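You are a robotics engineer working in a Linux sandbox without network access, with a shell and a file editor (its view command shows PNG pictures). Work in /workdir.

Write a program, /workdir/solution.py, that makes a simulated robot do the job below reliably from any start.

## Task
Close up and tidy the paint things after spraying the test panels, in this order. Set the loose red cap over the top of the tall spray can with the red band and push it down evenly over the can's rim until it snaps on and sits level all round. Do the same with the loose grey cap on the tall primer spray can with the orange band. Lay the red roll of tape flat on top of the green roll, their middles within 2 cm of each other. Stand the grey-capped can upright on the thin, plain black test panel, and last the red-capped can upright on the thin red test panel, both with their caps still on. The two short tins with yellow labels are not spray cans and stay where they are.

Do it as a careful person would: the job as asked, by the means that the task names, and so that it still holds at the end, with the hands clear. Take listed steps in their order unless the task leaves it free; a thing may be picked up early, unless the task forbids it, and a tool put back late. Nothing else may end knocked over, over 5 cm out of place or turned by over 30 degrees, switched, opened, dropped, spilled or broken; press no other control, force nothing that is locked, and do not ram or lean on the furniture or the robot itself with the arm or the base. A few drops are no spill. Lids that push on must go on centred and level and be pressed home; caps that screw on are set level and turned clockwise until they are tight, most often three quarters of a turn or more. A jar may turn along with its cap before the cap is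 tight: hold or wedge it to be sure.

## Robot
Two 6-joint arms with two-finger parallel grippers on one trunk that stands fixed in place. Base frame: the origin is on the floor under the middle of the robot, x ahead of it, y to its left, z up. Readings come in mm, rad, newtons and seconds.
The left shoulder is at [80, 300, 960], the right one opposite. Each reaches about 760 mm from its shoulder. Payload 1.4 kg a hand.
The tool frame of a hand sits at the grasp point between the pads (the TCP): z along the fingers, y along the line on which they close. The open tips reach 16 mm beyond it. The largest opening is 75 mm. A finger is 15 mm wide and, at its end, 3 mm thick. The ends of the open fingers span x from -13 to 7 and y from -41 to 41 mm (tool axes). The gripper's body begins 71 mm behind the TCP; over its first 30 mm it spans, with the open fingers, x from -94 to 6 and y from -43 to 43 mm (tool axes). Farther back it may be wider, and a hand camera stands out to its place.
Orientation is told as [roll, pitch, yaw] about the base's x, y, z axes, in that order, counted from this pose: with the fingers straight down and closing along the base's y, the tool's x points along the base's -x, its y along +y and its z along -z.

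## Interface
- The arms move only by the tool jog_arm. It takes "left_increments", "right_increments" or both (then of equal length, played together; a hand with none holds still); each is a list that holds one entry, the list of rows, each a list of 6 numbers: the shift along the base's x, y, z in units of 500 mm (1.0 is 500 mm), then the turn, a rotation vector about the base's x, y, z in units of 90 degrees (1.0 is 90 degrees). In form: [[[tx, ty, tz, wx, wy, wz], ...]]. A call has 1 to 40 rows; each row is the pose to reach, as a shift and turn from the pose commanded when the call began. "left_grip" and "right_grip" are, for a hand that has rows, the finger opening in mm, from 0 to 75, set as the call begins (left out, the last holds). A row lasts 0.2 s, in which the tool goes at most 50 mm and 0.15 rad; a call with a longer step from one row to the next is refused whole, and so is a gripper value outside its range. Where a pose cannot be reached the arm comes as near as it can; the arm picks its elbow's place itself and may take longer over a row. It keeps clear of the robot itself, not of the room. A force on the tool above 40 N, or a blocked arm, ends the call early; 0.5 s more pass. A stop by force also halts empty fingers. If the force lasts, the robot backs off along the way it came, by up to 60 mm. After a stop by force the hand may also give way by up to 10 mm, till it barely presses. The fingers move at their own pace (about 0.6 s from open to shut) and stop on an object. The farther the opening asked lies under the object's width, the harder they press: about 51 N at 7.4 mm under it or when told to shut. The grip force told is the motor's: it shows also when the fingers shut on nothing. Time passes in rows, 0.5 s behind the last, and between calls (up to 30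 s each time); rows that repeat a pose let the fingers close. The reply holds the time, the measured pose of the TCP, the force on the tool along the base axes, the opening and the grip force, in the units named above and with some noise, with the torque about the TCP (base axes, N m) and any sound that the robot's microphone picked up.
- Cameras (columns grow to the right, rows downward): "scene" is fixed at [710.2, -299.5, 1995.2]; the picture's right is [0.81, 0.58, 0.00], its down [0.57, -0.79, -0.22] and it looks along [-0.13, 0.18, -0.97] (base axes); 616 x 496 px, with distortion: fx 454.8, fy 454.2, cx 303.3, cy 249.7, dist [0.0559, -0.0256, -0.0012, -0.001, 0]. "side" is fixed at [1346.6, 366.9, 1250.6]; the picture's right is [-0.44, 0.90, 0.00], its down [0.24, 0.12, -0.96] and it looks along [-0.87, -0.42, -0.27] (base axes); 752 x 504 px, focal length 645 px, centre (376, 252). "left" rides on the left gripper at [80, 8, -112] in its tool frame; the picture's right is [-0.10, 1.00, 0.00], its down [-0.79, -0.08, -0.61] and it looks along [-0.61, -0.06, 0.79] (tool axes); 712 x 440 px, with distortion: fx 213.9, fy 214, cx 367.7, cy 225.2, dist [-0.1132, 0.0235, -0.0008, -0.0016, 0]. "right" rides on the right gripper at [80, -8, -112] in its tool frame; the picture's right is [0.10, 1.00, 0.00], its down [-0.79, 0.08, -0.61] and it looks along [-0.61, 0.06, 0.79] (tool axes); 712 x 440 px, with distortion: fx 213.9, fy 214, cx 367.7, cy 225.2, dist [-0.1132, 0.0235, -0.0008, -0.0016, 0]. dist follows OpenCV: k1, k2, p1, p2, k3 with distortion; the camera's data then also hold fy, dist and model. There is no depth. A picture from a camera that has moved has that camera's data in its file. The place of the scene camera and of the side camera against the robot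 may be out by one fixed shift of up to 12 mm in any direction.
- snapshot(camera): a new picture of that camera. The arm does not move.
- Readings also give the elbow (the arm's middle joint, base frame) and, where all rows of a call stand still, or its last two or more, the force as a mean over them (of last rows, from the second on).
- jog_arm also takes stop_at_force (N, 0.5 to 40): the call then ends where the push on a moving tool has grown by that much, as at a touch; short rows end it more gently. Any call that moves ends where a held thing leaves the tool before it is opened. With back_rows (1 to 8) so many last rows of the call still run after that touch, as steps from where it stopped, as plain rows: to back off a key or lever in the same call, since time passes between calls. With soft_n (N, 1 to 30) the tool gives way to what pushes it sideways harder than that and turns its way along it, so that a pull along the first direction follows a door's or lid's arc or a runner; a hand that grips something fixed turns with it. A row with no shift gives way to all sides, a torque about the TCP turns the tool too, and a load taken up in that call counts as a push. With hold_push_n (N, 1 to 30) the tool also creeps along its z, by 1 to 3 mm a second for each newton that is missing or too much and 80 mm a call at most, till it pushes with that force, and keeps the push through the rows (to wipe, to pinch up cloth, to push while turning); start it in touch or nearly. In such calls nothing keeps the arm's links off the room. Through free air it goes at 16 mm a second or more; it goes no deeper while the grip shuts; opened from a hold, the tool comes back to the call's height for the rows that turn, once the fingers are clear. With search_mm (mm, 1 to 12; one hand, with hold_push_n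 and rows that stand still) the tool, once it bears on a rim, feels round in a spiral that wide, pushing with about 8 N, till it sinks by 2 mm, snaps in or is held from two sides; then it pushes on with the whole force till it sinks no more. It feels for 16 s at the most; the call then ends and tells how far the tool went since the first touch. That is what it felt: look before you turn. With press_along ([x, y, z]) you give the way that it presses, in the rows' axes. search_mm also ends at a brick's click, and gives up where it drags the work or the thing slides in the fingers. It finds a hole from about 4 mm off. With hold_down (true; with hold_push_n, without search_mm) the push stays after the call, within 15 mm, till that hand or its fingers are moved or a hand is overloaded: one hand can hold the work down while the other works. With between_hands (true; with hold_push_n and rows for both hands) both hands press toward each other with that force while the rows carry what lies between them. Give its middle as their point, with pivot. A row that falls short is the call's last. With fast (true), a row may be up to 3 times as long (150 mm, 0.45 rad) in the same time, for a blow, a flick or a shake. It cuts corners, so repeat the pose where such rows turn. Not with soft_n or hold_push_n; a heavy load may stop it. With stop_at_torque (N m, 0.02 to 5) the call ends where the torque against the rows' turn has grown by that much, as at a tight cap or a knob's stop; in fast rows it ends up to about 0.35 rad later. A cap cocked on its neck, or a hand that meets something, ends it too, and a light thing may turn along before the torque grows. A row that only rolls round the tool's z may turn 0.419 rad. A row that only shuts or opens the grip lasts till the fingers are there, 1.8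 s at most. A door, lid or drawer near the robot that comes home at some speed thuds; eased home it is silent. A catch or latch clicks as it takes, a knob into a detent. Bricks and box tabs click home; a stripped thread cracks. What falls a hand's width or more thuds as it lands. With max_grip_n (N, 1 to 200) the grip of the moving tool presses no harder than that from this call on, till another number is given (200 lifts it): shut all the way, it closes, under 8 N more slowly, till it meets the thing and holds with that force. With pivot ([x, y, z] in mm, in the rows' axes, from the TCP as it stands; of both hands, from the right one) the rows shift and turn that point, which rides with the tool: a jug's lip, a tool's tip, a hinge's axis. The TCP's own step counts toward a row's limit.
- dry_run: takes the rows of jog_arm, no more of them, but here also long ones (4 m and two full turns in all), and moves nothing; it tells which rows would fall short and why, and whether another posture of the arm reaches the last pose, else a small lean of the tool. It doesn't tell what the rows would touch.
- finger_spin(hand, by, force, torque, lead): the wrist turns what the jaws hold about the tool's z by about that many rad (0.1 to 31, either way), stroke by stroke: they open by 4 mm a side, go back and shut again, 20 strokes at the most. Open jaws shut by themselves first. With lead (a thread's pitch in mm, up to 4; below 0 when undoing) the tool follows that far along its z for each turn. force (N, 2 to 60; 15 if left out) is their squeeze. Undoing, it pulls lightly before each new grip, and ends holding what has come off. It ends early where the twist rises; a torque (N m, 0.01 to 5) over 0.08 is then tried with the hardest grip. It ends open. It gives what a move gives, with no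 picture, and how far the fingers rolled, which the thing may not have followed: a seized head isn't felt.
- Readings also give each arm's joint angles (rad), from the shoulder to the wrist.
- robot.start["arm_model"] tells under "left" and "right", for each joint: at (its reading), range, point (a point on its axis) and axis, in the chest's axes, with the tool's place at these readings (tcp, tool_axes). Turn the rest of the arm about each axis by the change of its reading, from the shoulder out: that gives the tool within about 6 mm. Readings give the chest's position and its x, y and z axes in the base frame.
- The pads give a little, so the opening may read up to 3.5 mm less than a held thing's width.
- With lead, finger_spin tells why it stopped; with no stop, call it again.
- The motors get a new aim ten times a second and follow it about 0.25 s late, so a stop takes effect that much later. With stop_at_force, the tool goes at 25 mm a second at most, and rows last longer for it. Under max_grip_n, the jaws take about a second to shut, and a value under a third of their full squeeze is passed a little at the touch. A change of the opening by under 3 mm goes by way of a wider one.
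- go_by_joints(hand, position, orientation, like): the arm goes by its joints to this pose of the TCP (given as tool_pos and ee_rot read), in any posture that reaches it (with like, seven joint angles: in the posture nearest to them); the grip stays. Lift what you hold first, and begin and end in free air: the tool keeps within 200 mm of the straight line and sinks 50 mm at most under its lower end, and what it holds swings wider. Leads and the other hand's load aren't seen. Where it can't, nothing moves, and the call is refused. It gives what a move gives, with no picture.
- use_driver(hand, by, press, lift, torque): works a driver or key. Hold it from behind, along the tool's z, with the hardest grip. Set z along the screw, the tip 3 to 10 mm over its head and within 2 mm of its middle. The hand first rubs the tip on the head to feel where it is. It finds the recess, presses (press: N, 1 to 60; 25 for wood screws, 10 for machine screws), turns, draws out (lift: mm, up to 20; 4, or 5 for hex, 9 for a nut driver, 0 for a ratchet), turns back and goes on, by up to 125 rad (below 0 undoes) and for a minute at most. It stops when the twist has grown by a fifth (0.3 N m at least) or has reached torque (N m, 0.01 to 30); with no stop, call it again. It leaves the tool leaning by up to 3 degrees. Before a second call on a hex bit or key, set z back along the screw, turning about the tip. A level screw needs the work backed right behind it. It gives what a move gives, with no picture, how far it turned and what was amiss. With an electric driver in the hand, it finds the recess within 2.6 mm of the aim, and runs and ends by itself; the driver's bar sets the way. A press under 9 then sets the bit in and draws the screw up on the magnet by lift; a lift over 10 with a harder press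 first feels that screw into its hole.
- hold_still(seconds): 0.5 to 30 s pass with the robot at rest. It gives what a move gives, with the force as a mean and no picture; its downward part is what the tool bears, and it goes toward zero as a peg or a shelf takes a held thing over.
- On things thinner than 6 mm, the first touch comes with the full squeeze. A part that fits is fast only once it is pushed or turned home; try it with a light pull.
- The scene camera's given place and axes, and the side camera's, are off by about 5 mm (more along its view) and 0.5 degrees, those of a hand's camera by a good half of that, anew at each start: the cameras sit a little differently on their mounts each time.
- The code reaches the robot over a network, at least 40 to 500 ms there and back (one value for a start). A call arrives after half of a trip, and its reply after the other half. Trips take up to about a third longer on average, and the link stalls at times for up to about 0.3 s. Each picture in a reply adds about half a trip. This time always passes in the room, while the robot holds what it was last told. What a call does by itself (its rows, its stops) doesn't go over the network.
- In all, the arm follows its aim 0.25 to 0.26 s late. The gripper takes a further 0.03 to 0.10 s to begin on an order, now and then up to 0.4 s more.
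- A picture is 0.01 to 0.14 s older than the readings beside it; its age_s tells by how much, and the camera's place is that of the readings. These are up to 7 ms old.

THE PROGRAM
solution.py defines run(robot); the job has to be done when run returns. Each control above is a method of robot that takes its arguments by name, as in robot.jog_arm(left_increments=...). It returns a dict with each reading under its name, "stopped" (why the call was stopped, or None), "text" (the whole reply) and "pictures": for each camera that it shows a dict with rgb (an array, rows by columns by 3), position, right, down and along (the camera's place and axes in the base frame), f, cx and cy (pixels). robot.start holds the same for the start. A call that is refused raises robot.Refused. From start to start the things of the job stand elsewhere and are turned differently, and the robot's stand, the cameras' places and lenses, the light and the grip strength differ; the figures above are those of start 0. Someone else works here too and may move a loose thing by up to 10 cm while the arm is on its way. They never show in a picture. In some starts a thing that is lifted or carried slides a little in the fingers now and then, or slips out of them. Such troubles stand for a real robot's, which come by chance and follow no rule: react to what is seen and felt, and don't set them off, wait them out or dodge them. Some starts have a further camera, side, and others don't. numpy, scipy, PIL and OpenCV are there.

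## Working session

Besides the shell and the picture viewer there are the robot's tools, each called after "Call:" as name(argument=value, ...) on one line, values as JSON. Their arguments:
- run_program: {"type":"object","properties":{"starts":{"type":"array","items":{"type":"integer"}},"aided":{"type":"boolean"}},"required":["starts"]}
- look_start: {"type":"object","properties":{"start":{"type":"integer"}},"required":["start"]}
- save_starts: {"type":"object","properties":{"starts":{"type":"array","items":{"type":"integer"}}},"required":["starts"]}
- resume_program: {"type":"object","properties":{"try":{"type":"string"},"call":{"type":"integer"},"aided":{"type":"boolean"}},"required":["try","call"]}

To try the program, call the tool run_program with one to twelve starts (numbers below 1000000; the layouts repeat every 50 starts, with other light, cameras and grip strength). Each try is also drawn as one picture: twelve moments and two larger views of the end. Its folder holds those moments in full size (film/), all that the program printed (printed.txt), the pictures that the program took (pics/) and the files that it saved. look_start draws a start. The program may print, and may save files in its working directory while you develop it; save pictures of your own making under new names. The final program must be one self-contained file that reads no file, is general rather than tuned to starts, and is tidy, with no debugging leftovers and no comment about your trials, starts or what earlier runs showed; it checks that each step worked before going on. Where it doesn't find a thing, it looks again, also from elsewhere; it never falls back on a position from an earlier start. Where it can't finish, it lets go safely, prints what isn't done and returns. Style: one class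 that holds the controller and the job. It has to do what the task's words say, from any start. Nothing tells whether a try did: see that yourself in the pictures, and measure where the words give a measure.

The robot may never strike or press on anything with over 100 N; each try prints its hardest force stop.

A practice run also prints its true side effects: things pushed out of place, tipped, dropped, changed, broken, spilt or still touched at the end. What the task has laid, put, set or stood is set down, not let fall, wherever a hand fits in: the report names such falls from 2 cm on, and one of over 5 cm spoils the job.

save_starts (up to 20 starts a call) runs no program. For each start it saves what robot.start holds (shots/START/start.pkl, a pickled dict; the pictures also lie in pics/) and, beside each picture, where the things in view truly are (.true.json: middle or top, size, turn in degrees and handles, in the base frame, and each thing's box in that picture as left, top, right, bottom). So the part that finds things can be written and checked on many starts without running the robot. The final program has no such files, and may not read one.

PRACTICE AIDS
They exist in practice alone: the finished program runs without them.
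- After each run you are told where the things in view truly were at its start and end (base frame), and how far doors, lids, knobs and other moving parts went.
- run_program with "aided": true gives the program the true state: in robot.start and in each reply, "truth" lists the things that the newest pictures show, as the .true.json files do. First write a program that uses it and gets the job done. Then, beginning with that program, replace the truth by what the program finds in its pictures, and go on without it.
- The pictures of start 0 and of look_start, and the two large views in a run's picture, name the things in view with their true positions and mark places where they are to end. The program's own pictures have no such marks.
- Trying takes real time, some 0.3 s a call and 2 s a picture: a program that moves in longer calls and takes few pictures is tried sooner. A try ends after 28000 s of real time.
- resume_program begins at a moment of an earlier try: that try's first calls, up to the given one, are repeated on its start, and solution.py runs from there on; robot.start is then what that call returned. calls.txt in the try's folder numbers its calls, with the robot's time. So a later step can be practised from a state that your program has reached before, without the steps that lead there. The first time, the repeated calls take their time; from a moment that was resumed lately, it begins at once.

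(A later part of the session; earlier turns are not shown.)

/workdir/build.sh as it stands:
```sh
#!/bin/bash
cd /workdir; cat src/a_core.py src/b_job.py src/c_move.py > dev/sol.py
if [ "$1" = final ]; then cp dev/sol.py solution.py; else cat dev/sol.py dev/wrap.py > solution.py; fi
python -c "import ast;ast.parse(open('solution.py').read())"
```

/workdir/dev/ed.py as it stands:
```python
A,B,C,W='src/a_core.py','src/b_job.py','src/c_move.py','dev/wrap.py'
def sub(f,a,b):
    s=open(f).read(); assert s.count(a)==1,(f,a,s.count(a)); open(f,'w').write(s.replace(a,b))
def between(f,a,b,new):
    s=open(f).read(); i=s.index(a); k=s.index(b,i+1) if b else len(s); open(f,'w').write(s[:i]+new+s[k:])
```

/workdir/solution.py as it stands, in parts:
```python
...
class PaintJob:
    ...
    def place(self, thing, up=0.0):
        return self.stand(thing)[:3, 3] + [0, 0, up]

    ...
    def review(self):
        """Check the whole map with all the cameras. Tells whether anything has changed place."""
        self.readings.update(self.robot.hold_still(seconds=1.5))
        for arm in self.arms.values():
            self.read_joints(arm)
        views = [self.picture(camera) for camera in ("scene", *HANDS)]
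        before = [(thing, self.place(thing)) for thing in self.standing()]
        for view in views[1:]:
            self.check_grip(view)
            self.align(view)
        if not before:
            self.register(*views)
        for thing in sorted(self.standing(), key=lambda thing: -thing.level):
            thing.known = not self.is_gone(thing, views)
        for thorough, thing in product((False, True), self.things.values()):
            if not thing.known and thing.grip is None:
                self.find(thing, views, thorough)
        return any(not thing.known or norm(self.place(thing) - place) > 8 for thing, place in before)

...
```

```bash
cd /workdir; n=$(grep -n "slipped out" runs/035_start50/log.txt | head -1 | cut -d: -f1); sed -n "$((n-40)),$((n+60))p" runs/035_start50/log.txt | grep -v " ok e\| -- e\|stops so far" | sed 's/ trim.*//; s/ dq.*w/ w/; s/  */ /g' | cut -c1-170; echo; grep -h HELD runs/03[45]*/log.txt | grep cap | sed 's/.*grip//; s/tilt.*//' | tr -d '[]' | awk '{print int($1/2)*2, int($3/2)*2}' | sort | uniq -c | sort -rn | head -30
```

```text
 79 184 PIC right tool [ 503.8 -371.1 974. ] pitch 64.9 w 74.8
 80 188 move r 1 [ 522.2 -375.6 925.5] miss [-0.5 -0.3 1.3] [-0. -0.4 0.1] 
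 81 188 PIC right tool [ 522. -375.7 927.3] pitch 64.6 w 74.8
 82 191 move r 1 [ 532.9 -377.4 894.5] miss [-4. -0.7 -5.7] [ 0.1 1. -0. ] 
 83 192 move r 1 [ 532.9 -377.4 894.5] miss [3.6 0.2 2.8] [-0. -0.5 -0. ] 
 84 194 move r 1 [ 532.9 -377.4 894.5] miss [ 0.7 -0.4 -2.5] [-0.2 -0.1 -0.2] 
 85 195 move r 1 [ 532.9 -377.4 894.5] miss [-1.7 -1.1 -0.3] [-0.1 0.5 -0. ] 
 86 195 PIC right tool [ 531.4 -378.1 894. ] pitch 65.5 w 74.8
 87 198 move r 1 [ 536.8 -378. 870.5] miss [1.4 0.2 4.6] [-0.2 -0.6 0.3] 
 88 199 move r 1 [ 536.8 -378. 870.5] miss [-0.3 0.4 -0.5] [ 0.3 -0.2 -0.1] 
 89 200 JAWS 0 60.0 [ 536.2 -377. 868.6]
 90 202 move r 1 [ 536.2 -376.8 901.6] miss [-1.5 0.3 -5.7] [ 0.5 0.9 -0.2] 
 91 202 PIC right tool [ 535.7 -376.3 896.8] pitch 66.0 w 59.9
 91 202 HELD red tape e0.87 c0.97 s0.0 h0.9 grip [4.2 0.1 9.8] [-24.1 0.2 -52. ] tilt [ 0.8 -0.4] err (array([3.9, 3.8, 0.1]), 1)
 92 207 TEXT ['stopped in row 9 (right hand): the held thing left the tool; the commanded pose is now the measured one']
 92 207 SAY Setback: the red tape has slipped out of the fingers.
 94 209 PIC scene
 95 209 PIC left tool [ 350.4 260.3 1099.5] pitch 40.7 w 74.9
 96 209 PIC right tool [ 530. -237.8 937.3] pitch 65.3 w 0.0
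 96 209 FIND red tape True 0.00 [ 529.4 -303.9 850. ] [3.4 2.1] cpu 2.7
 96 209 REVIEW False
 96 209 PLAN red tape 27.3 right pitch 65 heading -0 cpu 0.6
 97 220 move r 1 [ 495. -303.6 970.5] miss [-1.7 0. -2.3] [0.1 0.7 0.1] 
 97 220 TRAVEL cpu 0.6
 98 222 JAWS 75 75.1 [ 492.8 -304. 968. ]
 99 222 PIC scene
100 222 PIC right tool [ 492.9 -304.3 968.3] pitch 65.7 w 75.1
101 226 move r 1 [ 515.2 -304.1 925.5] miss [ 1.4 -0.2 1.5] [-0.2 -0.8 0. ] 
102 226 PIC right tool [ 516.6 -304.3 927.4] pitch 64.2 w 75.1

     71 2 0
     68 0 0
     24 0 2
     20 2 2
     11 4 2
     11 4 0
      4 2 4
      2 2 -2
```

Call:
run_program(starts=[65,69,70,71,74,75,76,77,80,81,82,83], aided=true)

```text
start 65: the program ran to its end; ended at 391 s after 169 calls; force stops 0; side effects: none; picture: runs/036_start65/film.png
truly, at the start (base frame, mm): spray can middle [627.0, 51.0, 939.0], turned -45.0 degrees; spray can middle [545.0, -86.0, 939.0], turned 88.0 degrees; insulating tape middle [451.0, -390.0, 859.0], turned 137.0 degrees; insulating tape middle [435.0, -257.0, 859.0], turned -85.0 degrees; paint test panel middle [613.0, -410.0, 852.0], turned -116.0 degrees; paint test panel middle [554.0, 322.0, 852.0], turned -50.0 degrees; small wax polish tin middle [620.0, 200.0, 886.0], turned -90.0 degrees; lid middle [620.0, 200.0, 948.0], turned -90.0 degrees; small wax polish tin middle [620.0, -220.0, 886.0], turned -90.0 degrees; lid middle [620.0, -220.0, 948.0], turned -90.0 degrees; calibration tile middle [720.0, 390.0, 854.0], turned -88.0 degrees; read button middle [735.0, 492.0, 919.0], slid to -0.0 (shut 0.0, open 3.0); gloss meter middle [735.0, 520.0, 883.0], turned -90.0 degrees
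truly, at the end (base frame, mm): spray can middle [555.0, 323.0, 944.0], turned -19.0 degrees; spray can middle [614.0, -410.0, 944.0], turned 53.0 degrees; insulating tape middle [434.0, -256.0, 878.0], turned 157.0 degrees; insulating tape middle [435.0, -257.0, 859.0], turned -85.0 degrees; paint test panel middle [613.0, -410.0, 852.0], turned -116.0 degrees; paint test panel middle [554.0, 322.0, 852.0], turned -50.0 degrees; lid middle [555.0, 323.0, 1028.0], turned -78.0 degrees; lid middle [614.0, -410.0, 1028.0], turned -110.0 degrees; small wax polish tin middle [620.0, 200.0, 886.0], turned -90.0 degrees; small wax polish tin middle [620.0, -220.0, 886.0], turned -90.0 degrees
truly, parts that move: read button slides from 0 (shut) to 3 (open) mm: -0 at the start, -0 to -0 on the way, -0 at the end; clear button slides from 0 (shut) to 3 (open) mm: -0 at the start, -0 to -0 on the way, -0 at the end; emergency stop slides from 0 (shut) to 6 (open) mm: 0 at the start, 0 to 0 on the way, 0 at the end; yellow backing plate turns from 0 (shut) to 360 (open) degrees: 0 at the start, 0 to 0 on the way, 0 at the end; speed dial turns from 0 (shut) to 100 (open) degrees: 50 at the start, 50 to 50 on the way, 50 at the end; lamp test button slides from 0 (shut) to 3 (open) mm: -0 at the start, -0 to -0 on the way, -0 at the end
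389 Both cans are capped and on their panels; the tapes are stacked.

start 69: the program ran to its end; ended at 414 s after 178 calls; force stops 0; side effects: none; picture: runs/036_start69/film.png
truly, at the start (base frame, mm): spray can middle [664.0, 80.0, 939.0], turned -133.0 degrees; spray can middle [669.0, -83.0, 939.0], turned -87.0 degrees; insulating tape middle [494.0, -501.0, 859.0], turned 14.0 degrees; insulating tape middle [444.0, -205.0, 859.0], turned 29.0 degrees; paint test panel middle [648.0, -353.0, 852.0], turned 114.0 degrees; paint test panel middle [530.0, 386.0, 852.0], turned 50.0 degrees; small wax polish tin middle [620.0, -220.0, 886.0], turned -90.0 degrees; small wax polish tin middle [620.0, 200.0, 886.0], turned -90.0 degrees; lid middle [620.0, -220.0, 948.0], turned -90.0 degrees; lid middle [620.0, 200.0, 948.0], turned -90.0 degrees; calibration tile middle [720.0, 390.0, 854.0], turned -88.0 degrees; read button middle [735.0, 492.0, 919.0], slid to -0.0 (shut 0.0, open 3.0); gloss meter middle [735.0, 520.0, 883.0], turned -90.0 degrees; orange polishing pad middle [826.0, -346.0, 969.0], turned -90.0 degrees; yellow backing plate middle [826.0, -346.0, 985.0], turned to 0.0 degrees (shut 0.0, open 360.0)
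truly, at the end (base frame, mm): spray can middle [531.0, 386.0, 944.0], turned -104.0 degrees; spray can middle [647.0, -353.0, 944.0], turned -103.0 degrees; insulating tape middle [440.0, -205.0, 878.0], turned 53.0 degrees; insulating tape middle [444.0, -205.0, 859.0], turned 29.0 degrees; paint test panel middle [648.0, -353.0, 852.0], turned 114.0 degrees; paint test panel middle [530.0, 386.0, 852.0], turned 50.0 degrees; lid middle [531.0, 386.0, 1028.0], turned -71.0 degrees; lid middle [647.0, -353.0, 1028.0], turned -95.0 degrees; small wax polish tin middle [620.0, -220.0, 886.0], turned -90.0 degrees; small wax polish tin middle [620.0, 200.0, 886.0], turned -90.0 degrees
truly, parts that move: read button slides from 0 (shut) to 3 (open) mm: -0 at the start, -0 to -0 on the way, -0 at the end; yellow backing plate turns from 0 (shut) to 360 (open) degrees: 0 at the start, 0 to 0 on the way, 0 at the end; clear button slides from 0 (shut) to 3 (open) mm: -0 at the start, -0 to -0 on the way, -0 at the end; emergency stop slides from 0 (shut) to 6 (open) mm: 0 at the start, 0 to 0 on the way, 0 at the end
413 Both cans are capped and on their panels; the tapes are stacked.

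start 70: the program ran to its end; ended at 394 s after 174 calls; force stops 0; side effects: none; picture: runs/036_start70/film.png
truly, at the start (base frame, mm): spray can middle [664.0, 87.0, 939.0], turned 82.0 degrees; spray can middle [543.0, -75.0, 939.0], turned -77.0 degrees; insulating tape middle [510.0, -443.0, 859.0], turned -34.0 degrees; insulating tape middle [450.0, -104.0, 859.0], turned 24.0 degrees; paint test panel middle [648.0, -441.0, 852.0], turned -45.0 degrees; paint test panel middle [567.0, 368.0, 852.0], turned 169.0 degrees; small wax polish tin middle [620.0, 250.0, 886.0], turned -90.0 degrees; lid middle [620.0, 250.0, 948.0], turned -90.0 degrees; small wax polish tin middle [620.0, -170.0, 886.0], turned -90.0 degrees; lid middle [620.0, -170.0, 948.0], turned -90.0 degrees; calibration tile middle [720.0, 440.0, 854.0], turned -88.0 degrees; read button middle [735.0, 542.0, 919.0], slid to -0.0 (shut 0.0, open 3.0); gloss meter middle [735.0, 570.0, 883.0], turned -90.0 degrees; orange polishing pad middle [826.0, -296.0, 969.0], turned -90.0 degrees; yellow backing plate middle [826.0, -296.0, 985.0], turned to 0.0 degrees (shut 0.0, open 360.0)
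truly, at the end (base frame, mm): spray can middle [568.0, 369.0, 944.0], turned 109.0 degrees; spray can middle [646.0, -443.0, 944.0], turned -148.0 degrees; insulating tape middle [448.0, -104.0, 878.0], turned 10.0 degrees; insulating tape middle [450.0, -104.0, 859.0], turned 24.0 degrees; paint test panel middle [648.0, -441.0, 852.0], turned -45.0 degrees; paint test panel middle [567.0, 368.0, 852.0], turned 169.0 degrees; lid middle [568.0, 369.0, 1028.0], turned -77.0 degrees; small wax polish tin middle [620.0, 250.0, 886.0], turned -90.0 degrees; lid middle [646.0, -443.0, 1028.0], turned -158.0 degrees; small wax polish tin middle [620.0, -170.0, 886.0], turned -90.0 degrees
truly, parts that move: read button slides from 0 (shut) to 3 (open) mm: -0 at the start, -0 to -0 on the way, -0 at the end; yellow backing plate turns from 0 (shut) to 360 (open) degrees: 0 at the start, 0 to 0 on the way, 0 at the end; clear button slides from 0 (shut) to 3 (open) mm: -0 at the start, -0 to -0 on the way, -0 at the end; speed dial turns from 0 (shut) to 100 (open) degrees: 50 at the start, 50 to 50 on the way, 50 at the end; polisher switch slides from 0 (shut) to 10 (open) mm: -0 at the start, -0 to -0 on the way, -0 at the end; emergency stop slides from 0 (shut) to 6 (open) mm: 0 at the start, 0 to 0 on the way, 0 at the end
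393 Both cans are capped and on their panels; the tapes are stacked.

start 71: the program ran to its end; ended at 393 s after 176 calls; force stops 0; side effects: none; picture: runs/036_start71/film.png
truly, at the start (base frame, mm): spray can middle [583.0, 155.0, 939.0], turned -39.0 degrees; spray can middle [593.0, 10.0, 939.0], turned 29.0 degrees; insulating tape middle [456.0, -377.0, 859.0], turned -114.0 degrees; insulating tape middle [483.0, -151.0, 859.0], turned 43.0 degrees; paint test panel middle [638.0, -334.0, 852.0], turned 121.0 degrees; paint test panel middle [524.0, 438.0, 852.0], turned -113.0 degrees; small wax polish tin middle [620.0, 250.0, 886.0], turned -90.0 degrees; lid middle [620.0, 250.0, 948.0], turned -90.0 degrees; small wax polish tin middle [620.0, -170.0, 886.0], turned -90.0 degrees; lid middle [620.0, -170.0, 948.0], turned -90.0 degrees; calibration tile middle [720.0, 440.0, 854.0], turned -88.0 degrees; read button middle [735.0, 542.0, 919.0], slid to -0.0 (shut 0.0, open 3.0); gloss meter middle [735.0, 570.0, 883.0], turned -90.0 degrees; orange polishing pad middle [826.0, -296.0, 969.0], turned -90.0 degrees; yellow backing plate middle [826.0, -296.0, 985.0], turned to 0.0 degrees (shut 0.0, open 360.0)
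truly, at the end (base frame, mm): spray can middle [526.0, 438.0, 944.0], turned -6.0 degrees; spray can middle [642.0, -334.0, 944.0], turned -5.0 degrees; insulating tape middle [480.0, -151.0, 878.0], turned -83.0 degrees; insulating tape middle [483.0, -151.0, 859.0], turned 43.0 degrees; paint test panel middle [638.0, -334.0, 852.0], turned 121.0 degrees; paint test panel middle [524.0, 438.0, 852.0], turned -113.0 degrees; lid middle [526.0, 438.0, 1028.0], turned -38.0 degrees; lid middle [642.0, -334.0, 1028.0], turned -107.0 degrees; small wax polish tin middle [620.0, 250.0, 886.0], turned -90.0 degrees; small wax polish tin middle [620.0, -170.0, 886.0], turned -90.0 degrees
truly, parts that move: read button slides from 0 (shut) to 3 (open) mm: -0 at the start, -0 to -0 on the way, -0 at the end; yellow backing plate turns from 0 (shut) to 360 (open) degrees: 0 at the start, 0 to 0 on the way, 0 at the end; clear button slides from 0 (shut) to 3 (open) mm: -0 at the start, -0 to -0 on the way, -0 at the end; emergency stop slides from 0 (shut) to 6 (open) mm: 0 at the start, 0 to 0 on the way, 0 at the end; lamp test button slides from 0 (shut) to 3 (open) mm: -0 at the start, -0 to -0 on the way, -0 at the end
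392 Both cans are capped and on their panels; the tapes are stacked.

start 74: the program ran to its end; ended at 461 s after 184 calls; force stops 0; side effects: none; picture: runs/036_start74/film.png
truly, at the start (base frame, mm): spray can middle [635.0, 112.0, 939.0], turned 170.0 degrees; spray can middle [592.0, -74.0, 939.0], turned 33.0 degrees; insulating tape middle [593.0, -373.0, 859.0], turned -50.0 degrees; insulating tape middle [488.0, -245.0, 859.0], turned 107.0 degrees; paint test panel middle [660.0, -504.0, 852.0], turned 76.0 degrees; paint test panel middle [623.0, 331.0, 852.0], turned 6.0 degrees; small wax polish tin middle [620.0, -220.0, 886.0], turned -90.0 degrees; small wax polish tin middle [620.0, 200.0, 886.0], turned -90.0 degrees; lid middle [620.0, -220.0, 948.0], turned -90.0 degrees; lid middle [620.0, 200.0, 948.0], turned -90.0 degrees; calibration tile middle [720.0, 390.0, 854.0], turned -88.0 degrees; read button middle [735.0, 492.0, 919.0], slid to -0.0 (shut 0.0, open 3.0); gloss meter middle [735.0, 520.0, 883.0], turned -90.0 degrees; orange polishing pad middle [826.0, -346.0, 969.0], turned -90.0 degrees; yellow backing plate middle [826.0, -346.0, 985.0], turned to 0.0 degrees (shut 0.0, open 360.0)
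truly, at the end (base frame, mm): spray can middle [619.0, 333.0, 944.0], turned 176.0 degrees; spray can middle [659.0, -505.0, 944.0], turned -8.0 degrees; insulating tape middle [484.0, -245.0, 878.0], turned -36.0 degrees; insulating tape middle [488.0, -245.0, 859.0], turned 107.0 degrees; paint test panel middle [660.0, -504.0, 852.0], turned 76.0 degrees; paint test panel middle [623.0, 331.0, 852.0], turned 6.0 degrees; lid middle [619.0, 333.0, 1028.0], turned -61.0 degrees; small wax polish tin middle [620.0, -220.0, 886.0], turned -90.0 degrees; small wax polish tin middle [620.0, 200.0, 886.0], turned -90.0 degrees; lid middle [659.0, -505.0, 1028.0], turned -117.0 degrees
truly, parts that move: read button slides from 0 (shut) to 3 (open) mm: -0 at the start, -0 to -0 on the way, -0 at the end; yellow backing plate turns from 0 (shut) to 360 (open) degrees: 0 at the start, 0 to 0 on the way, 0 at the end; emergency stop slides from 0 (shut) to 6 (open) mm: 0 at the start, 0 to 0 on the way, 0 at the end; speed dial turns from 0 (shut) to 100 (open) degrees: 50 at the start, 50 to 50 on the way, 50 at the end; clear button slides from 0 (shut) to 3 (open) mm: -0 at the start, -0 to -0 on the way, -0 at the end; lamp test button slides from 0 (shut) to 3 (open) mm: -0 at the start, -0 to -0 on the way, -0 at the end
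459 Both cans are capped and on their panels; the tapes are stacked.

start 75: the program ran to its end; ended at 420 s after 179 calls; force stops 0; side effects: none; picture: runs/036_start75/film.png
truly, at the start (base frame, mm): spray can middle [552.0, 7.0, 939.0], turned -62.0 degrees; spray can middle [612.0, -170.0, 939.0], turned 60.0 degrees; insulating tape middle [465.0, -482.0, 859.0], turned -110.0 degrees; insulating tape middle [460.0, -228.0, 859.0], turned 69.0 degrees; paint test panel middle [591.0, -456.0, 852.0], turned -157.0 degrees; paint test panel middle [515.0, 376.0, 852.0], turned 93.0 degrees; small wax polish tin middle [570.0, -270.0, 886.0], turned -90.0 degrees; lid middle [570.0, -270.0, 948.0], turned -90.0 degrees; small wax polish tin middle [570.0, 150.0, 886.0], turned -90.0 degrees; lid middle [570.0, 150.0, 948.0], turned -90.0 degrees; calibration tile middle [670.0, 340.0, 854.0], turned -88.0 degrees; read button middle [685.0, 442.0, 919.0], slid to -0.0 (shut 0.0, open 3.0); gloss meter middle [685.0, 470.0, 883.0], turned -90.0 degrees; orange polishing pad middle [776.0, -396.0, 969.0], turned -90.0 degrees; yellow backing plate middle [776.0, -396.0, 985.0], turned to 0.0 degrees (shut 0.0, open 360.0); black finishing pad middle [685.0, 610.0, 861.0], turned -90.0 degrees
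truly, at the end (base frame, mm): spray can middle [515.0, 375.0, 944.0], turned -21.0 degrees; spray can middle [587.0, -460.0, 944.0], turned 53.0 degrees; insulating tape middle [457.0, -228.0, 878.0], turned -75.0 degrees; insulating tape middle [460.0, -228.0, 859.0], turned 69.0 degrees; paint test panel middle [591.0, -456.0, 852.0], turned -157.0 degrees; paint test panel middle [515.0, 376.0, 852.0], turned 93.0 degrees; lid middle [515.0, 375.0, 1028.0], turned -64.0 degrees; small wax polish tin middle [570.0, -270.0, 886.0], turned -90.0 degrees; small wax polish tin middle [570.0, 150.0, 886.0], turned -90.0 degrees; lid middle [587.0, -459.0, 1028.0], turned -87.0 degrees; calibration tile middle [670.0, 340.0, 854.0], turned -88.0 degrees; read button middle [685.0, 442.0, 919.0], slid to -0.0 (shut 0.0, open 3.0); gloss meter middle [685.0, 470.0, 883.0], turned -90.0 degrees; rotary polisher middle [779.0, -389.0, 1076.0], turned -121.0 degrees; battery pack middle [774.0, -395.0, 1172.0], turned -121.0 degrees
truly, parts that move: read button slides from 0 (shut) to 3 (open) mm: -0 at the start, -0 to -0 on the way, -0 at the end; yellow backing plate turns from 0 (shut) to 360 (open) degrees: 0 at the start, 0 to 0 on the way, 0 at the end; clear button slides from 0 (shut) to 3 (open) mm: -0 at the start, -0 to -0 on the way, -0 at the end; emergency stop slides from 0 (shut) to 6 (open) mm: 0 at the start, 0 to 0 on the way, 0 at the end; target dial turns from 0 (shut) to 110 (open) degrees: 0 at the start, 0 to 0 on the way, 0 at the end
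419 Both cans are capped and on their panels; the tapes are stacked.

start 76: the program ran to its end; ended at 391 s after 174 calls; force stops 0; side effects: none; picture: runs/036_start76/film.png
truly, at the start (base frame, mm): spray can middle [577.0, 156.0, 939.0], turned -62.0 degrees; spray can middle [537.0, 0.0, 939.0], turned 96.0 degrees; insulating tape middle [601.0, -314.0, 859.0], turned 67.0 degrees; insulating tape middle [431.0, -188.0, 859.0], turned -16.0 degrees; paint test panel middle [573.0, -416.0, 852.0], turned 11.0 degrees; paint test panel middle [468.0, 381.0, 852.0], turned -144.0 degrees; small wax polish tin middle [570.0, 250.0, 886.0], turned -90.0 degrees; lid middle [570.0, 250.0, 948.0], turned -90.0 degrees; small wax polish tin middle [570.0, -170.0, 886.0], turned -90.0 degrees; lid middle [570.0, -170.0, 948.0], turned -90.0 degrees; calibration tile middle [670.0, 440.0, 854.0], turned -88.0 degrees; read button middle [685.0, 542.0, 919.0], slid to -0.0 (shut 0.0, open 3.0); orange polishing pad middle [776.0, -296.0, 969.0], turned -90.0 degrees; yellow backing plate middle [776.0, -296.0, 985.0], turned to 0.0 degrees (shut 0.0, open 360.0); gloss meter middle [685.0, 570.0, 883.0], turned -90.0 degrees; rotary polisher middle [779.0, -289.0, 1076.0], turned -121.0 degrees
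truly, at the end (base frame, mm): spray can middle [472.0, 381.0, 944.0], turned -51.0 degrees; spray can middle [576.0, -415.0, 944.0], turned 51.0 degrees; insulating tape middle [428.0, -188.0, 878.0], turned 69.0 degrees; insulating tape middle [431.0, -186.0, 859.0], turned -16.0 degrees; paint test panel middle [573.0, -416.0, 852.0], turned 10.0 degrees; paint test panel middle [468.0, 381.0, 852.0], turned -144.0 degrees; lid middle [472.0, 381.0, 1028.0], turned -58.0 degrees; lid middle [576.0, -415.0, 1028.0], turned -118.0 degrees; small wax polish tin middle [570.0, 250.0, 886.0], turned -90.0 degrees; small wax polish tin middle [570.0, -170.0, 886.0], turned -90.0 degrees; rotary polisher middle [779.0, -289.0, 1076.0], turned -121.0 degrees; calibration tile middle [670.0, 440.0, 854.0], turned -88.0 degrees; battery pack middle [774.0, -295.0, 1172.0], turned -121.0 degrees; yellow backing plate middle [776.0, -296.0, 985.0], turned to 0.0 degrees (shut 0.0, open 360.0); orange polishing pad middle [776.0, -296.0, 969.0], turned -90.0 degrees
truly, parts that move: read button slides from 0 (shut) to 3 (open) mm: -0 at the start, -0 to -0 on the way, -0 at the end; yellow backing plate turns from 0 (shut) to 360 (open) degrees: 0 at the start, 0 to 0 on the way, 0 at the end
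390 Both cans are capped and on their panels; the tapes are stacked.

start 77: the program ran to its end; ended at 451 s after 183 calls; force stops 0; side effects: none; picture: runs/036_start77/film.png
truly, at the start (base frame, mm): spray can middle [645.0, 106.0, 939.0], turned -152.0 degrees; spray can middle [666.0, -46.0, 939.0], turned 125.0 degrees; insulating tape middle [616.0, -424.0, 859.0], turned 142.0 degrees; insulating tape middle [495.0, -403.0, 859.0], turned 105.0 degrees; paint test panel middle [719.0, -362.0, 852.0], turned 84.0 degrees; paint test panel middle [586.0, 309.0, 852.0], turned 81.0 degrees; small wax polish tin middle [670.0, -220.0, 886.0], turned -90.0 degrees; small wax polish tin middle [670.0, 200.0, 886.0], turned -90.0 degrees; lid middle [670.0, -220.0, 948.0], turned -90.0 degrees; lid middle [670.0, 200.0, 948.0], turned -90.0 degrees; calibration tile middle [770.0, 390.0, 854.0], turned -88.0 degrees; read button middle [785.0, 492.0, 919.0], slid to -0.0 (shut 0.0, open 3.0); gloss meter middle [785.0, 520.0, 883.0], turned -90.0 degrees
truly, at the end (base frame, mm): spray can middle [586.0, 310.0, 944.0], turned -132.0 degrees; spray can middle [720.0, -363.0, 944.0], turned 97.0 degrees; insulating tape middle [491.0, -402.0, 878.0], turned 141.0 degrees; insulating tape middle [495.0, -403.0, 859.0], turned 104.0 degrees; paint test panel middle [719.0, -362.0, 852.0], turned 84.0 degrees; paint test panel middle [586.0, 309.0, 852.0], turned 81.0 degrees; lid middle [586.0, 310.0, 1028.0], turned -37.0 degrees; small wax polish tin middle [670.0, 200.0, 886.0], turned -90.0 degrees; small wax polish tin middle [670.0, -220.0, 886.0], turned -90.0 degrees; lid middle [720.0, -363.0, 1028.0], turned -103.0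 degrees
truly, parts that move: read button slides from 0 (shut) to 3 (open) mm: -0 at the start, -0 to -0 on the way, -0 at the end; clear button slides from 0 (shut) to 3 (open) mm: -0 at the start, -0 to -0 on the way, -0 at the end; emergency stop slides from 0 (shut) to 6 (open) mm: 0 at the start, 0 to 0 on the way, 0 at the end; yellow backing plate turns from 0 (shut) to 360 (open) degrees: 0 at the start, 0 to 0 on the way, 0 at the end
449 Both cans are capped and on their panels; the tapes are stacked.

start 80: the program ran to its end; ended at 431 s after 168 calls; force stops 0; side effects: none; picture: runs/036_start80/film.png
truly, at the start (base frame, mm): spray can middle [490.0, 62.0, 939.0], turned 120.0 degrees; spray can middle [459.0, -83.0, 939.0], turned -50.0 degrees; insulating tape middle [422.0, -449.0, 859.0], turned -134.0 degrees; insulating tape middle [410.0, -263.0, 859.0], turned 66.0 degrees; paint test panel middle [558.0, -496.0, 852.0], turned 33.0 degrees; paint test panel middle [476.0, 341.0, 852.0], turned 62.0 degrees; small wax polish tin middle [570.0, 200.0, 886.0], turned -90.0 degrees; lid middle [570.0, 200.0, 948.0], turned -90.0 degrees; small wax polish tin middle [570.0, -220.0, 886.0], turned -90.0 degrees; lid middle [570.0, -220.0, 948.0], turned -90.0 degrees; calibration tile middle [670.0, 390.0, 854.0], turned -88.0 degrees; read button middle [685.0, 492.0, 919.0], slid to -0.0 (shut 0.0, open 3.0); gloss meter middle [685.0, 520.0, 883.0], turned -90.0 degrees
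truly, at the end (base frame, mm): spray can middle [477.0, 339.0, 944.0], turned 154.0 degrees; spray can middle [561.0, -496.0, 944.0], turned -101.0 degrees; insulating tape middle [408.0, -264.0, 878.0], turned -105.0 degrees; insulating tape middle [410.0, -263.0, 859.0], turned 66.0 degrees; paint test panel middle [558.0, -496.0, 852.0], turned 33.0 degrees; paint test panel middle [476.0, 341.0, 852.0], turned 62.0 degrees; lid middle [477.0, 339.0, 1028.0], turned -74.0 degrees; small wax polish tin middle [570.0, -220.0, 886.0], turned -90.0 degrees; small wax polish tin middle [570.0, 200.0, 886.0], turned -90.0 degrees; lid middle [561.0, -496.0, 1028.0], turned -121.0 degrees; calibration tile middle [670.0, 390.0, 854.0], turned -88.0 degrees; rotary polisher middle [779.0, -339.0, 1076.0], turned -121.0 degrees; battery pack middle [774.0, -345.0, 1172.0], turned -121.0 degrees; read button middle [685.0, 492.0, 919.0], slid to -0.0 (shut 0.0, open 3.0); yellow backing plate middle [776.0, -346.0, 985.0], turned to 0.0 degrees (shut 0.0, open 360.0); orange polishing pad middle [776.0, -346.0, 969.0], turned -90.0 degrees
truly, parts that move: read button slides from 0 (shut) to 3 (open) mm: -0 at the start, -0 to -0 on the way, -0 at the end; yellow backing plate turns from 0 (shut) to 360 (open) degrees: 0 at the start, 0 to 0 on the way, 0 at the end; clear button slides from 0 (shut) to 3 (open) mm: -0 at the start, -0 to -0 on the way, -0 at the end
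428 Both cans are capped and on their panels; the tapes are stacked.

start 81: the program ran to its end; ended at 456 s after 196 calls; force stops 0; side effects: none; picture: runs/036_start81/film.png
truly, at the start (base frame, mm): spray can middle [645.0, 76.0, 939.0], turned 40.0 degrees; spray can middle [569.0, -132.0, 939.0], turned -94.0 degrees; insulating tape middle [538.0, -430.0, 859.0], turned -127.0 degrees; insulating tape middle [441.0, -318.0, 859.0], turned 107.0 degrees; paint test panel middle [653.0, -446.0, 852.0], turned -12.0 degrees; paint test panel middle [590.0, 478.0, 852.0], turned 35.0 degrees; small wax polish tin middle [620.0, -220.0, 886.0], turned -90.0 degrees; small wax polish tin middle [620.0, 200.0, 886.0], turned -90.0 degrees; lid middle [620.0, -220.0, 948.0], turned -90.0 degrees; lid middle [620.0, 200.0, 948.0], turned -90.0 degrees; calibration tile middle [720.0, 390.0, 854.0], turned -88.0 degrees; read button middle [735.0, 492.0, 919.0], slid to -0.0 (shut 0.0, open 3.0); gloss meter middle [735.0, 520.0, 883.0], turned -90.0 degrees; orange polishing pad middle [826.0, -346.0, 969.0], turned -90.0 degrees; yellow backing plate middle [826.0, -346.0, 985.0], turned to 0.0 degrees (shut 0.0, open 360.0)
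truly, at the end (base frame, mm): spray can middle [593.0, 480.0, 944.0], turned 80.0 degrees; spray can middle [653.0, -447.0, 944.0], turned -127.0 degrees; insulating tape middle [441.0, -319.0, 878.0], turned -99.0 degrees; insulating tape middle [441.0, -318.0, 859.0], turned 107.0 degrees; paint test panel middle [653.0, -446.0, 852.0], turned -12.0 degrees; paint test panel middle [590.0, 478.0, 852.0], turned 35.0 degrees; lid middle [593.0, 480.0, 1028.0], turned -61.0 degrees; small wax polish tin middle [620.0, 200.0, 886.0], turned -90.0 degrees; small wax polish tin middle [620.0, -220.0, 886.0], turned -90.0 degrees; lid middle [653.0, -447.0, 1028.0], turned -145.0 degrees
truly, parts that move: read button slides from 0 (shut) to 3 (open) mm: -0 at the start, -0 to -0 on the way, -0 at the end; yellow backing plate turns from 0 (shut) to 360 (open) degrees: 0 at the start, 0 to 0 on the way, 0 at the end; clear button slides from 0 (shut) to 3 (open) mm: -0 at the start, -0 to -0 on the way, -0 at the end; speed dial turns from 0 (shut) to 100 (open) degrees: 50 at the start, 50 to 50 on the way, 50 at the end; polisher switch slides from 0 (shut) to 10 (open) mm: -0 at the start, -0 to -0 on the way, -0 at the end; emergency stop slides from 0 (shut) to 6 (open) mm: 0 at the start, 0 to 0 on the way, 0 at the end
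199 Setback: the red tape has slipped out of the fingers.
455 Both cans are capped and on their panels; the tapes are stacked.

start 82: the program ran to its end; ended at 414 s after 192 calls; force stops 0; side effects: none; picture: runs/036_start82/film.png
truly, at the start (base frame, mm): spray can middle [603.0, 65.0, 939.0], turned 129.0 degrees; spray can middle [571.0, -91.0, 939.0], turned 16.0 degrees; insulating tape middle [555.0, -326.0, 859.0], turned -173.0 degrees; insulating tape middle [398.0, -143.0, 859.0], turned -55.0 degrees; paint test panel middle [543.0, -502.0, 852.0], turned 29.0 degrees; paint test panel middle [564.0, 396.0, 852.0], turned -86.0 degrees; small wax polish tin middle [570.0, -220.0, 886.0], turned -90.0 degrees; small wax polish tin middle [570.0, 200.0, 886.0], turned -90.0 degrees; lid middle [570.0, -220.0, 948.0], turned -90.0 degrees; lid middle [570.0, 200.0, 948.0], turned -90.0 degrees; calibration tile middle [670.0, 390.0, 854.0], turned -88.0 degrees; read button middle [685.0, 492.0, 919.0], slid to -0.0 (shut 0.0, open 3.0); gloss meter middle [685.0, 520.0, 883.0], turned -90.0 degrees; orange polishing pad middle [776.0, -346.0, 969.0], turned -90.0 degrees; yellow backing plate middle [776.0, -346.0, 985.0], turned to 0.0 degrees (shut 0.0, open 360.0); rotary polisher middle [779.0, -339.0, 1076.0], turned -121.0 degrees
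truly, at the end (base frame, mm): spray can middle [565.0, 396.0, 944.0], turned 164.0 degrees; spray can middle [545.0, -498.0, 944.0], turned -50.0 degrees; insulating tape middle [398.0, -144.0, 878.0], turned -161.0 degrees; insulating tape middle [398.0, -143.0, 859.0], turned -55.0 degrees; paint test panel middle [543.0, -502.0, 852.0], turned 29.0 degrees; paint test panel middle [564.0, 396.0, 852.0], turned -86.0 degrees; lid middle [564.0, 396.0, 1028.0], turned -68.0 degrees; small wax polish tin middle [570.0, -220.0, 886.0], turned -90.0 degrees; small wax polish tin middle [570.0, 200.0, 886.0], turned -90.0 degrees; lid middle [545.0, -498.0, 1028.0], turned -144.0 degrees; calibration tile middle [670.0, 390.0, 854.0], turned -88.0 degrees; rotary polisher middle [779.0, -339.0, 1076.0], turned -121.0 degrees; read button middle [685.0, 492.0, 919.0], slid to -0.0 (shut 0.0, open 3.0); battery pack middle [774.0, -345.0, 1172.0], turned -121.0 degrees; yellow backing plate middle [776.0, -346.0, 985.0], turned to 0.0 degrees (shut 0.0, open 360.0)
truly, parts that move: read button slides from 0 (shut) to 3 (open) mm: -0 at the start, -0 to -0 on the way, -0 at the end; yellow backing plate turns from 0 (shut) to 360 (open) degrees: 0 at the start, 0 to 0 on the way, 0 at the end; clear button slides from 0 (shut) to 3 (open) mm: -0 at the start, -0 to -0 on the way, -0 at the end; speed dial turns from 0 (shut) to 100 (open) degrees: 50 at the start, 50 to 50 on the way, 50 at the end; polisher switch slides from 0 (shut) to 10 (open) mm: -0 at the start, -0 to -0 on the way, -0 at the end; emergency stop slides from 0 (shut) to 6 (open) mm: 0 at the start, 0 to 0 on the way, 0 at the end; lamp test button slides from 0 (shut) to 3 (open) mm: -0 at the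 start, -0 to -0 on the way, -0 at the end
413 Both cans are capped and on their panels; the tapes are stacked.

start 83: the program ran to its end; ended at 458 s after 181 calls; force stops 0; side effects: none; picture: runs/036_start83/film.png
truly, at the start (base frame, mm): spray can middle [646.0, 71.0, 939.0], turned 119.0 degrees; spray can middle [531.0, -102.0, 939.0], turned 150.0 degrees; insulating tape middle [543.0, -437.0, 859.0], turned 106.0 degrees; insulating tape middle [469.0, -223.0, 859.0], turned -10.0 degrees; paint test panel middle [658.0, -467.0, 852.0], turned 144.0 degrees; paint test panel middle [617.0, 435.0, 852.0], turned -8.0 degrees; small wax polish tin middle [620.0, -220.0, 886.0], turned -90.0 degrees; small wax polish tin middle [620.0, 200.0, 886.0], turned -90.0 degrees; lid middle [620.0, -220.0, 948.0], turned -90.0 degrees; lid middle [620.0, 200.0, 948.0], turned -90.0 degrees; calibration tile middle [720.0, 390.0, 854.0], turned -88.0 degrees; read button middle [735.0, 492.0, 919.0], slid to -0.0 (shut 0.0, open 3.0); gloss meter middle [735.0, 520.0, 883.0], turned -90.0 degrees; orange polishing pad middle [826.0, -346.0, 969.0], turned -90.0 degrees; yellow backing plate middle [826.0, -346.0, 985.0], turned to 0.0 degrees (shut 0.0, open 360.0)
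truly, at the end (base frame, mm): spray can middle [619.0, 434.0, 944.0], turned 150.0 degrees; spray can middle [659.0, -468.0, 944.0], turned 112.0 degrees; insulating tape middle [464.0, -224.0, 878.0], turned 132.0 degrees; insulating tape middle [469.0, -223.0, 859.0], turned -10.0 degrees; paint test panel middle [658.0, -467.0, 852.0], turned 144.0 degrees; paint test panel middle [617.0, 435.0, 852.0], turned -8.0 degrees; lid middle [619.0, 434.0, 1028.0], turned -69.0 degrees; small wax polish tin middle [620.0, -220.0, 886.0], turned -90.0 degrees; small wax polish tin middle [620.0, 200.0, 886.0], turned -90.0 degrees; lid middle [659.0, -468.0, 1028.0], turned -115.0 degrees
truly, parts that move: read button slides from 0 (shut) to 3 (open) mm: -0 at the start, -0 to -0 on the way, -0 at the end; yellow backing plate turns from 0 (shut) to 360 (open) degrees: 0 at the start, 0 to 0 on the way, 0 at the end; clear button slides from 0 (shut) to 3 (open) mm: -0 at the start, -0 to -0 on the way, -0 at the end; lamp test button slides from 0 (shut) to 3 (open) mm: -0 at the start, -0 to -0 on the way, -0 at the end; emergency stop slides from 0 (shut) to 6 (open) mm: 0 at the start, 0 to 0 on the way, 0 at the end
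456 Both cans are capped and on their panels; the tapes are stacked.
```

```bash
cd /workdir; n=$(grep -n "slipped out" runs/036_start81/log.txt | head -1 | cut -d: -f1); sed -n "$((n-14)),$((n+50))p" runs/036_start81/log.txt | grep -v " ok e\| -- e\|stops so far" | sed 's/ trim.*//; s/ dq.*w/ w/; s/  */ /g' | cut -c1-170 | head -16; for f in runs/0{21,22,25,34,35,36}*/log.txt; do grep -B14 "slid down\|slipped" $f | grep -E "JAWS 0|move|SAY|PUSH" | sed 's/ miss.*//; s/  */ /g' | tail -4 | cut -c1-70| tr '\n' '|' | sed "s#^#${f:5:11} #" | grep . ; done
```

```text
 73 190 move r 1 [ 540.5 -428.5 870.5] miss [-0.5 0.1 5. ] [-0.2 -0.5 0.1] 
 74 191 move r 1 [ 540.5 -428.5 870.5] miss [ 1.2 0.7 -0. ] [ 0.3 -0.2 -0.2] 
 75 193 JAWS 0 59.7 [ 542.5 -427.7 870.2]
 76 195 move r 1 [ 542.6 -427.5 903.2] miss [-2.9 -0. -8.5] [ 0.4 1.3 -0.1] 
 77 195 PIC right tool [ 539.4 -427.8 894.8] pitch 66.1 w 59.7
 77 195 HELD red tape e0.79 c0.97 s0.0 h0.9 grip [6.1 0.5 9.8] [-24.3 0.1 -51.9] tilt [ 1.2 -0.2] err (array([ 3. , 2.1, -0.6]), 1)
 78 199 TEXT ['stopped in row 9 (right hand): the held thing left the tool; the commanded pose is now the measured one']
 78 199 SAY Setback: the red tape has slipped out of the fingers.
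 80 201 PIC scene
 81 201 PIC left tool [ 347.5 258.9 1090.3] pitch 42.1 w 74.9
 82 201 PIC right tool [ 493.6 -382.5 920.4] pitch 64.7 w 0.2
 82 201 FIND red tape True 0.00 [ 520.1 -401.7 850. ] [3.1 1.3] cpu 3.6
 82 201 REVIEW False
 82 201 PLAN red tape 28.4 right pitch 65 heading -12 cpu 0.2
 83 213 move r 1 [ 486.5 -394.3 970.5] miss [ 1.2 -0.2 -5.2] [0.1 0.8 0.1] 
 83 213 TRAVEL cpu 0.5
021_start12 138 278 move l 1 [561.2 45.7 979.5]|141 283 PUSH (0,) 0.1 [ 516.1 67.8 1009.6]|143 288 move l 2 [ 444.2 102.9 1024.5]|143 288 SAY Setback: the red can has slid down in the fingers.|
021_start19 111 247 move r 1 [665. -99.8 977.8]|114 256 PUSH (0,) 0.5 [ 610.3 -111.5 1001.4]|116 260 move r 2 [ 531.5 -125.2 1016.6]|116 260 SAY Setback: the grey can has slid down in the fingers.|
022_start23 115 239 move r 1 [ 505. -379.1 1014.4]|117 243 PUSH (0,) -0.6 [ 572.6 -393.5 1032. ]|119 247 move r 2 [ 493.6 -379.2 1047.1]|119 247 SAY Setback: the grey can has slid down in the fingers.|
022_start29 116 267 move r 1 [ 692.9 -380.7 973.1]|118 271 PUSH (0,) 0.0 [ 697.7 -380.3 989.4]|120 276 move r 2 [ 617.9 -371.2 1005.2]|120 276 SAY Setback: the grey can has slid down in the fingers.|
025_start28 206 510 move r 1 [ 493.2 -388.3 998.9]|208 516 move r 1 [ 493.2 -388.3 1044.1]|210 522 SAY Setback: the right arm stopped in row 6 (right hand): the |211 525 SAY Setback: the grey can has slid down in the fingers.|
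025_start29 102 239 JAWS 0 65.5 [ 714.3 -164.8 944.2]|104 243 PUSH (0,) 1.2 [ 717.1 -164.9 999.9]|106 248 move r 2 [ 638.6 -180.1 1014.4]|106 248 SAY Setback: the grey can has slid down in the fingers.|
034_start28 161 460 move l 1 [596.2 26.4 967.3]|164 468 PUSH (0,) 0.9 [ 579.7 33.2 1011.7]|166 473 move l 2 [ 509. 70.8 1027.5]|166 473 SAY Setback: the red can has slid down in the fingers.|
034_start67  96 256 JAWS 0 65.1 [ 598.6 -114.3 944.6]| 98 260 PUSH (0,) 1.0 [ 605.1 -112. 1007.1]|100 265 move r 2 [ 529.5 -138.2 1022.2]|100 265 SAY Setback: the grey can has slid down in the fingers.|
034_start68 111 253 JAWS 0 65.4 [608.6 11.4 945.6]|113 257 PUSH (0,) 0.9 [ 614.4 13.8 1010.6]|115 262 move r 2 [ 544.6 -25.3 1025.7]|115 262 SAY Setback: the grey can has slid down in the fingers.|
035_start50 201 445 JAWS 0 65.5 [674.4 83.1 944.2]|203 449 PUSH (0,) 1.7 [682.1 83.7 997. ]|205 453 move l 2 [ 605.9 109. 1011.8]|205 453 SAY Setback: the red can has slid down in the fingers.|
036_start81  74 191 move r 1 [ 540.5 -428.5 870.5]| 75 193 JAWS 0 59.7 [ 542.5 -427.7 870.2]| 76 195 move r 1 [ 542.6 -427.5 903.2]| 78 199 SAY Setback: the red tape has slipped out of the fingers.|
```

```bash
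cd /workdir; PYTHONPATH=dev python - <<'E'
from ed import *
sub(B,'"""Check the whole map with all the cameras. Tells whether anything has changed place."""','"""Check the whole map with all the cameras at rest. Tells whether anything has changed place."""')
E
./build.sh final; python - <<'E'
import ast,re,collections
s=open('solution.py').read(); t=ast.parse(s)
names=collections.Counter(re.findall(r'[A-Za-z_]\w*',s))
for n in ast.walk(t):
    if isinstance(n,(ast.FunctionDef,ast.ClassDef)) and names[n.name]<2: print('unused def',n.name)
    if isinstance(n,ast.alias) and names[n.asname or n.name]<2: print('unused import',n.name)
    if isinstance(n,ast.FunctionDef):
        st={x.id for x in ast.walk(n) if isinstance(x,ast.Name) and isinstance(x.ctx,ast.Store)}|{a.arg for a in n.args.args}
        ld={x.id for x in ast.walk(n) if isinstance(x,ast.Name) and isinstance(x.ctx,ast.Load)}
        u=st-ld-{'_','self'}
        if u: print(n.name,u)
for n in t.body:
    if isinstance(n,ast.Assign):
        for x in ast.walk(n.targets[0]):
            if isinstance(x,ast.Name) and names[x.id]<2: print('unused const',x.id)
print([w for w in ('truth','open(','pickle','start 0','trial','debug') if w in s], len(s.splitlines()), max(map(len,s.splitlines())))
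E
tail -5 solution.py; md5sum solution.py; cp solution.py final_v8.py
```

```text
unused def __init__
unused const TIN_TOP
[] 1324 105
            print(f"Not done: the {thing.name} is not on the {thing.goal}.")


def run(robot):
    PaintJob(robot).run()
d21977d6ebbb908b11f7b9df566d1a70  solution.py
```

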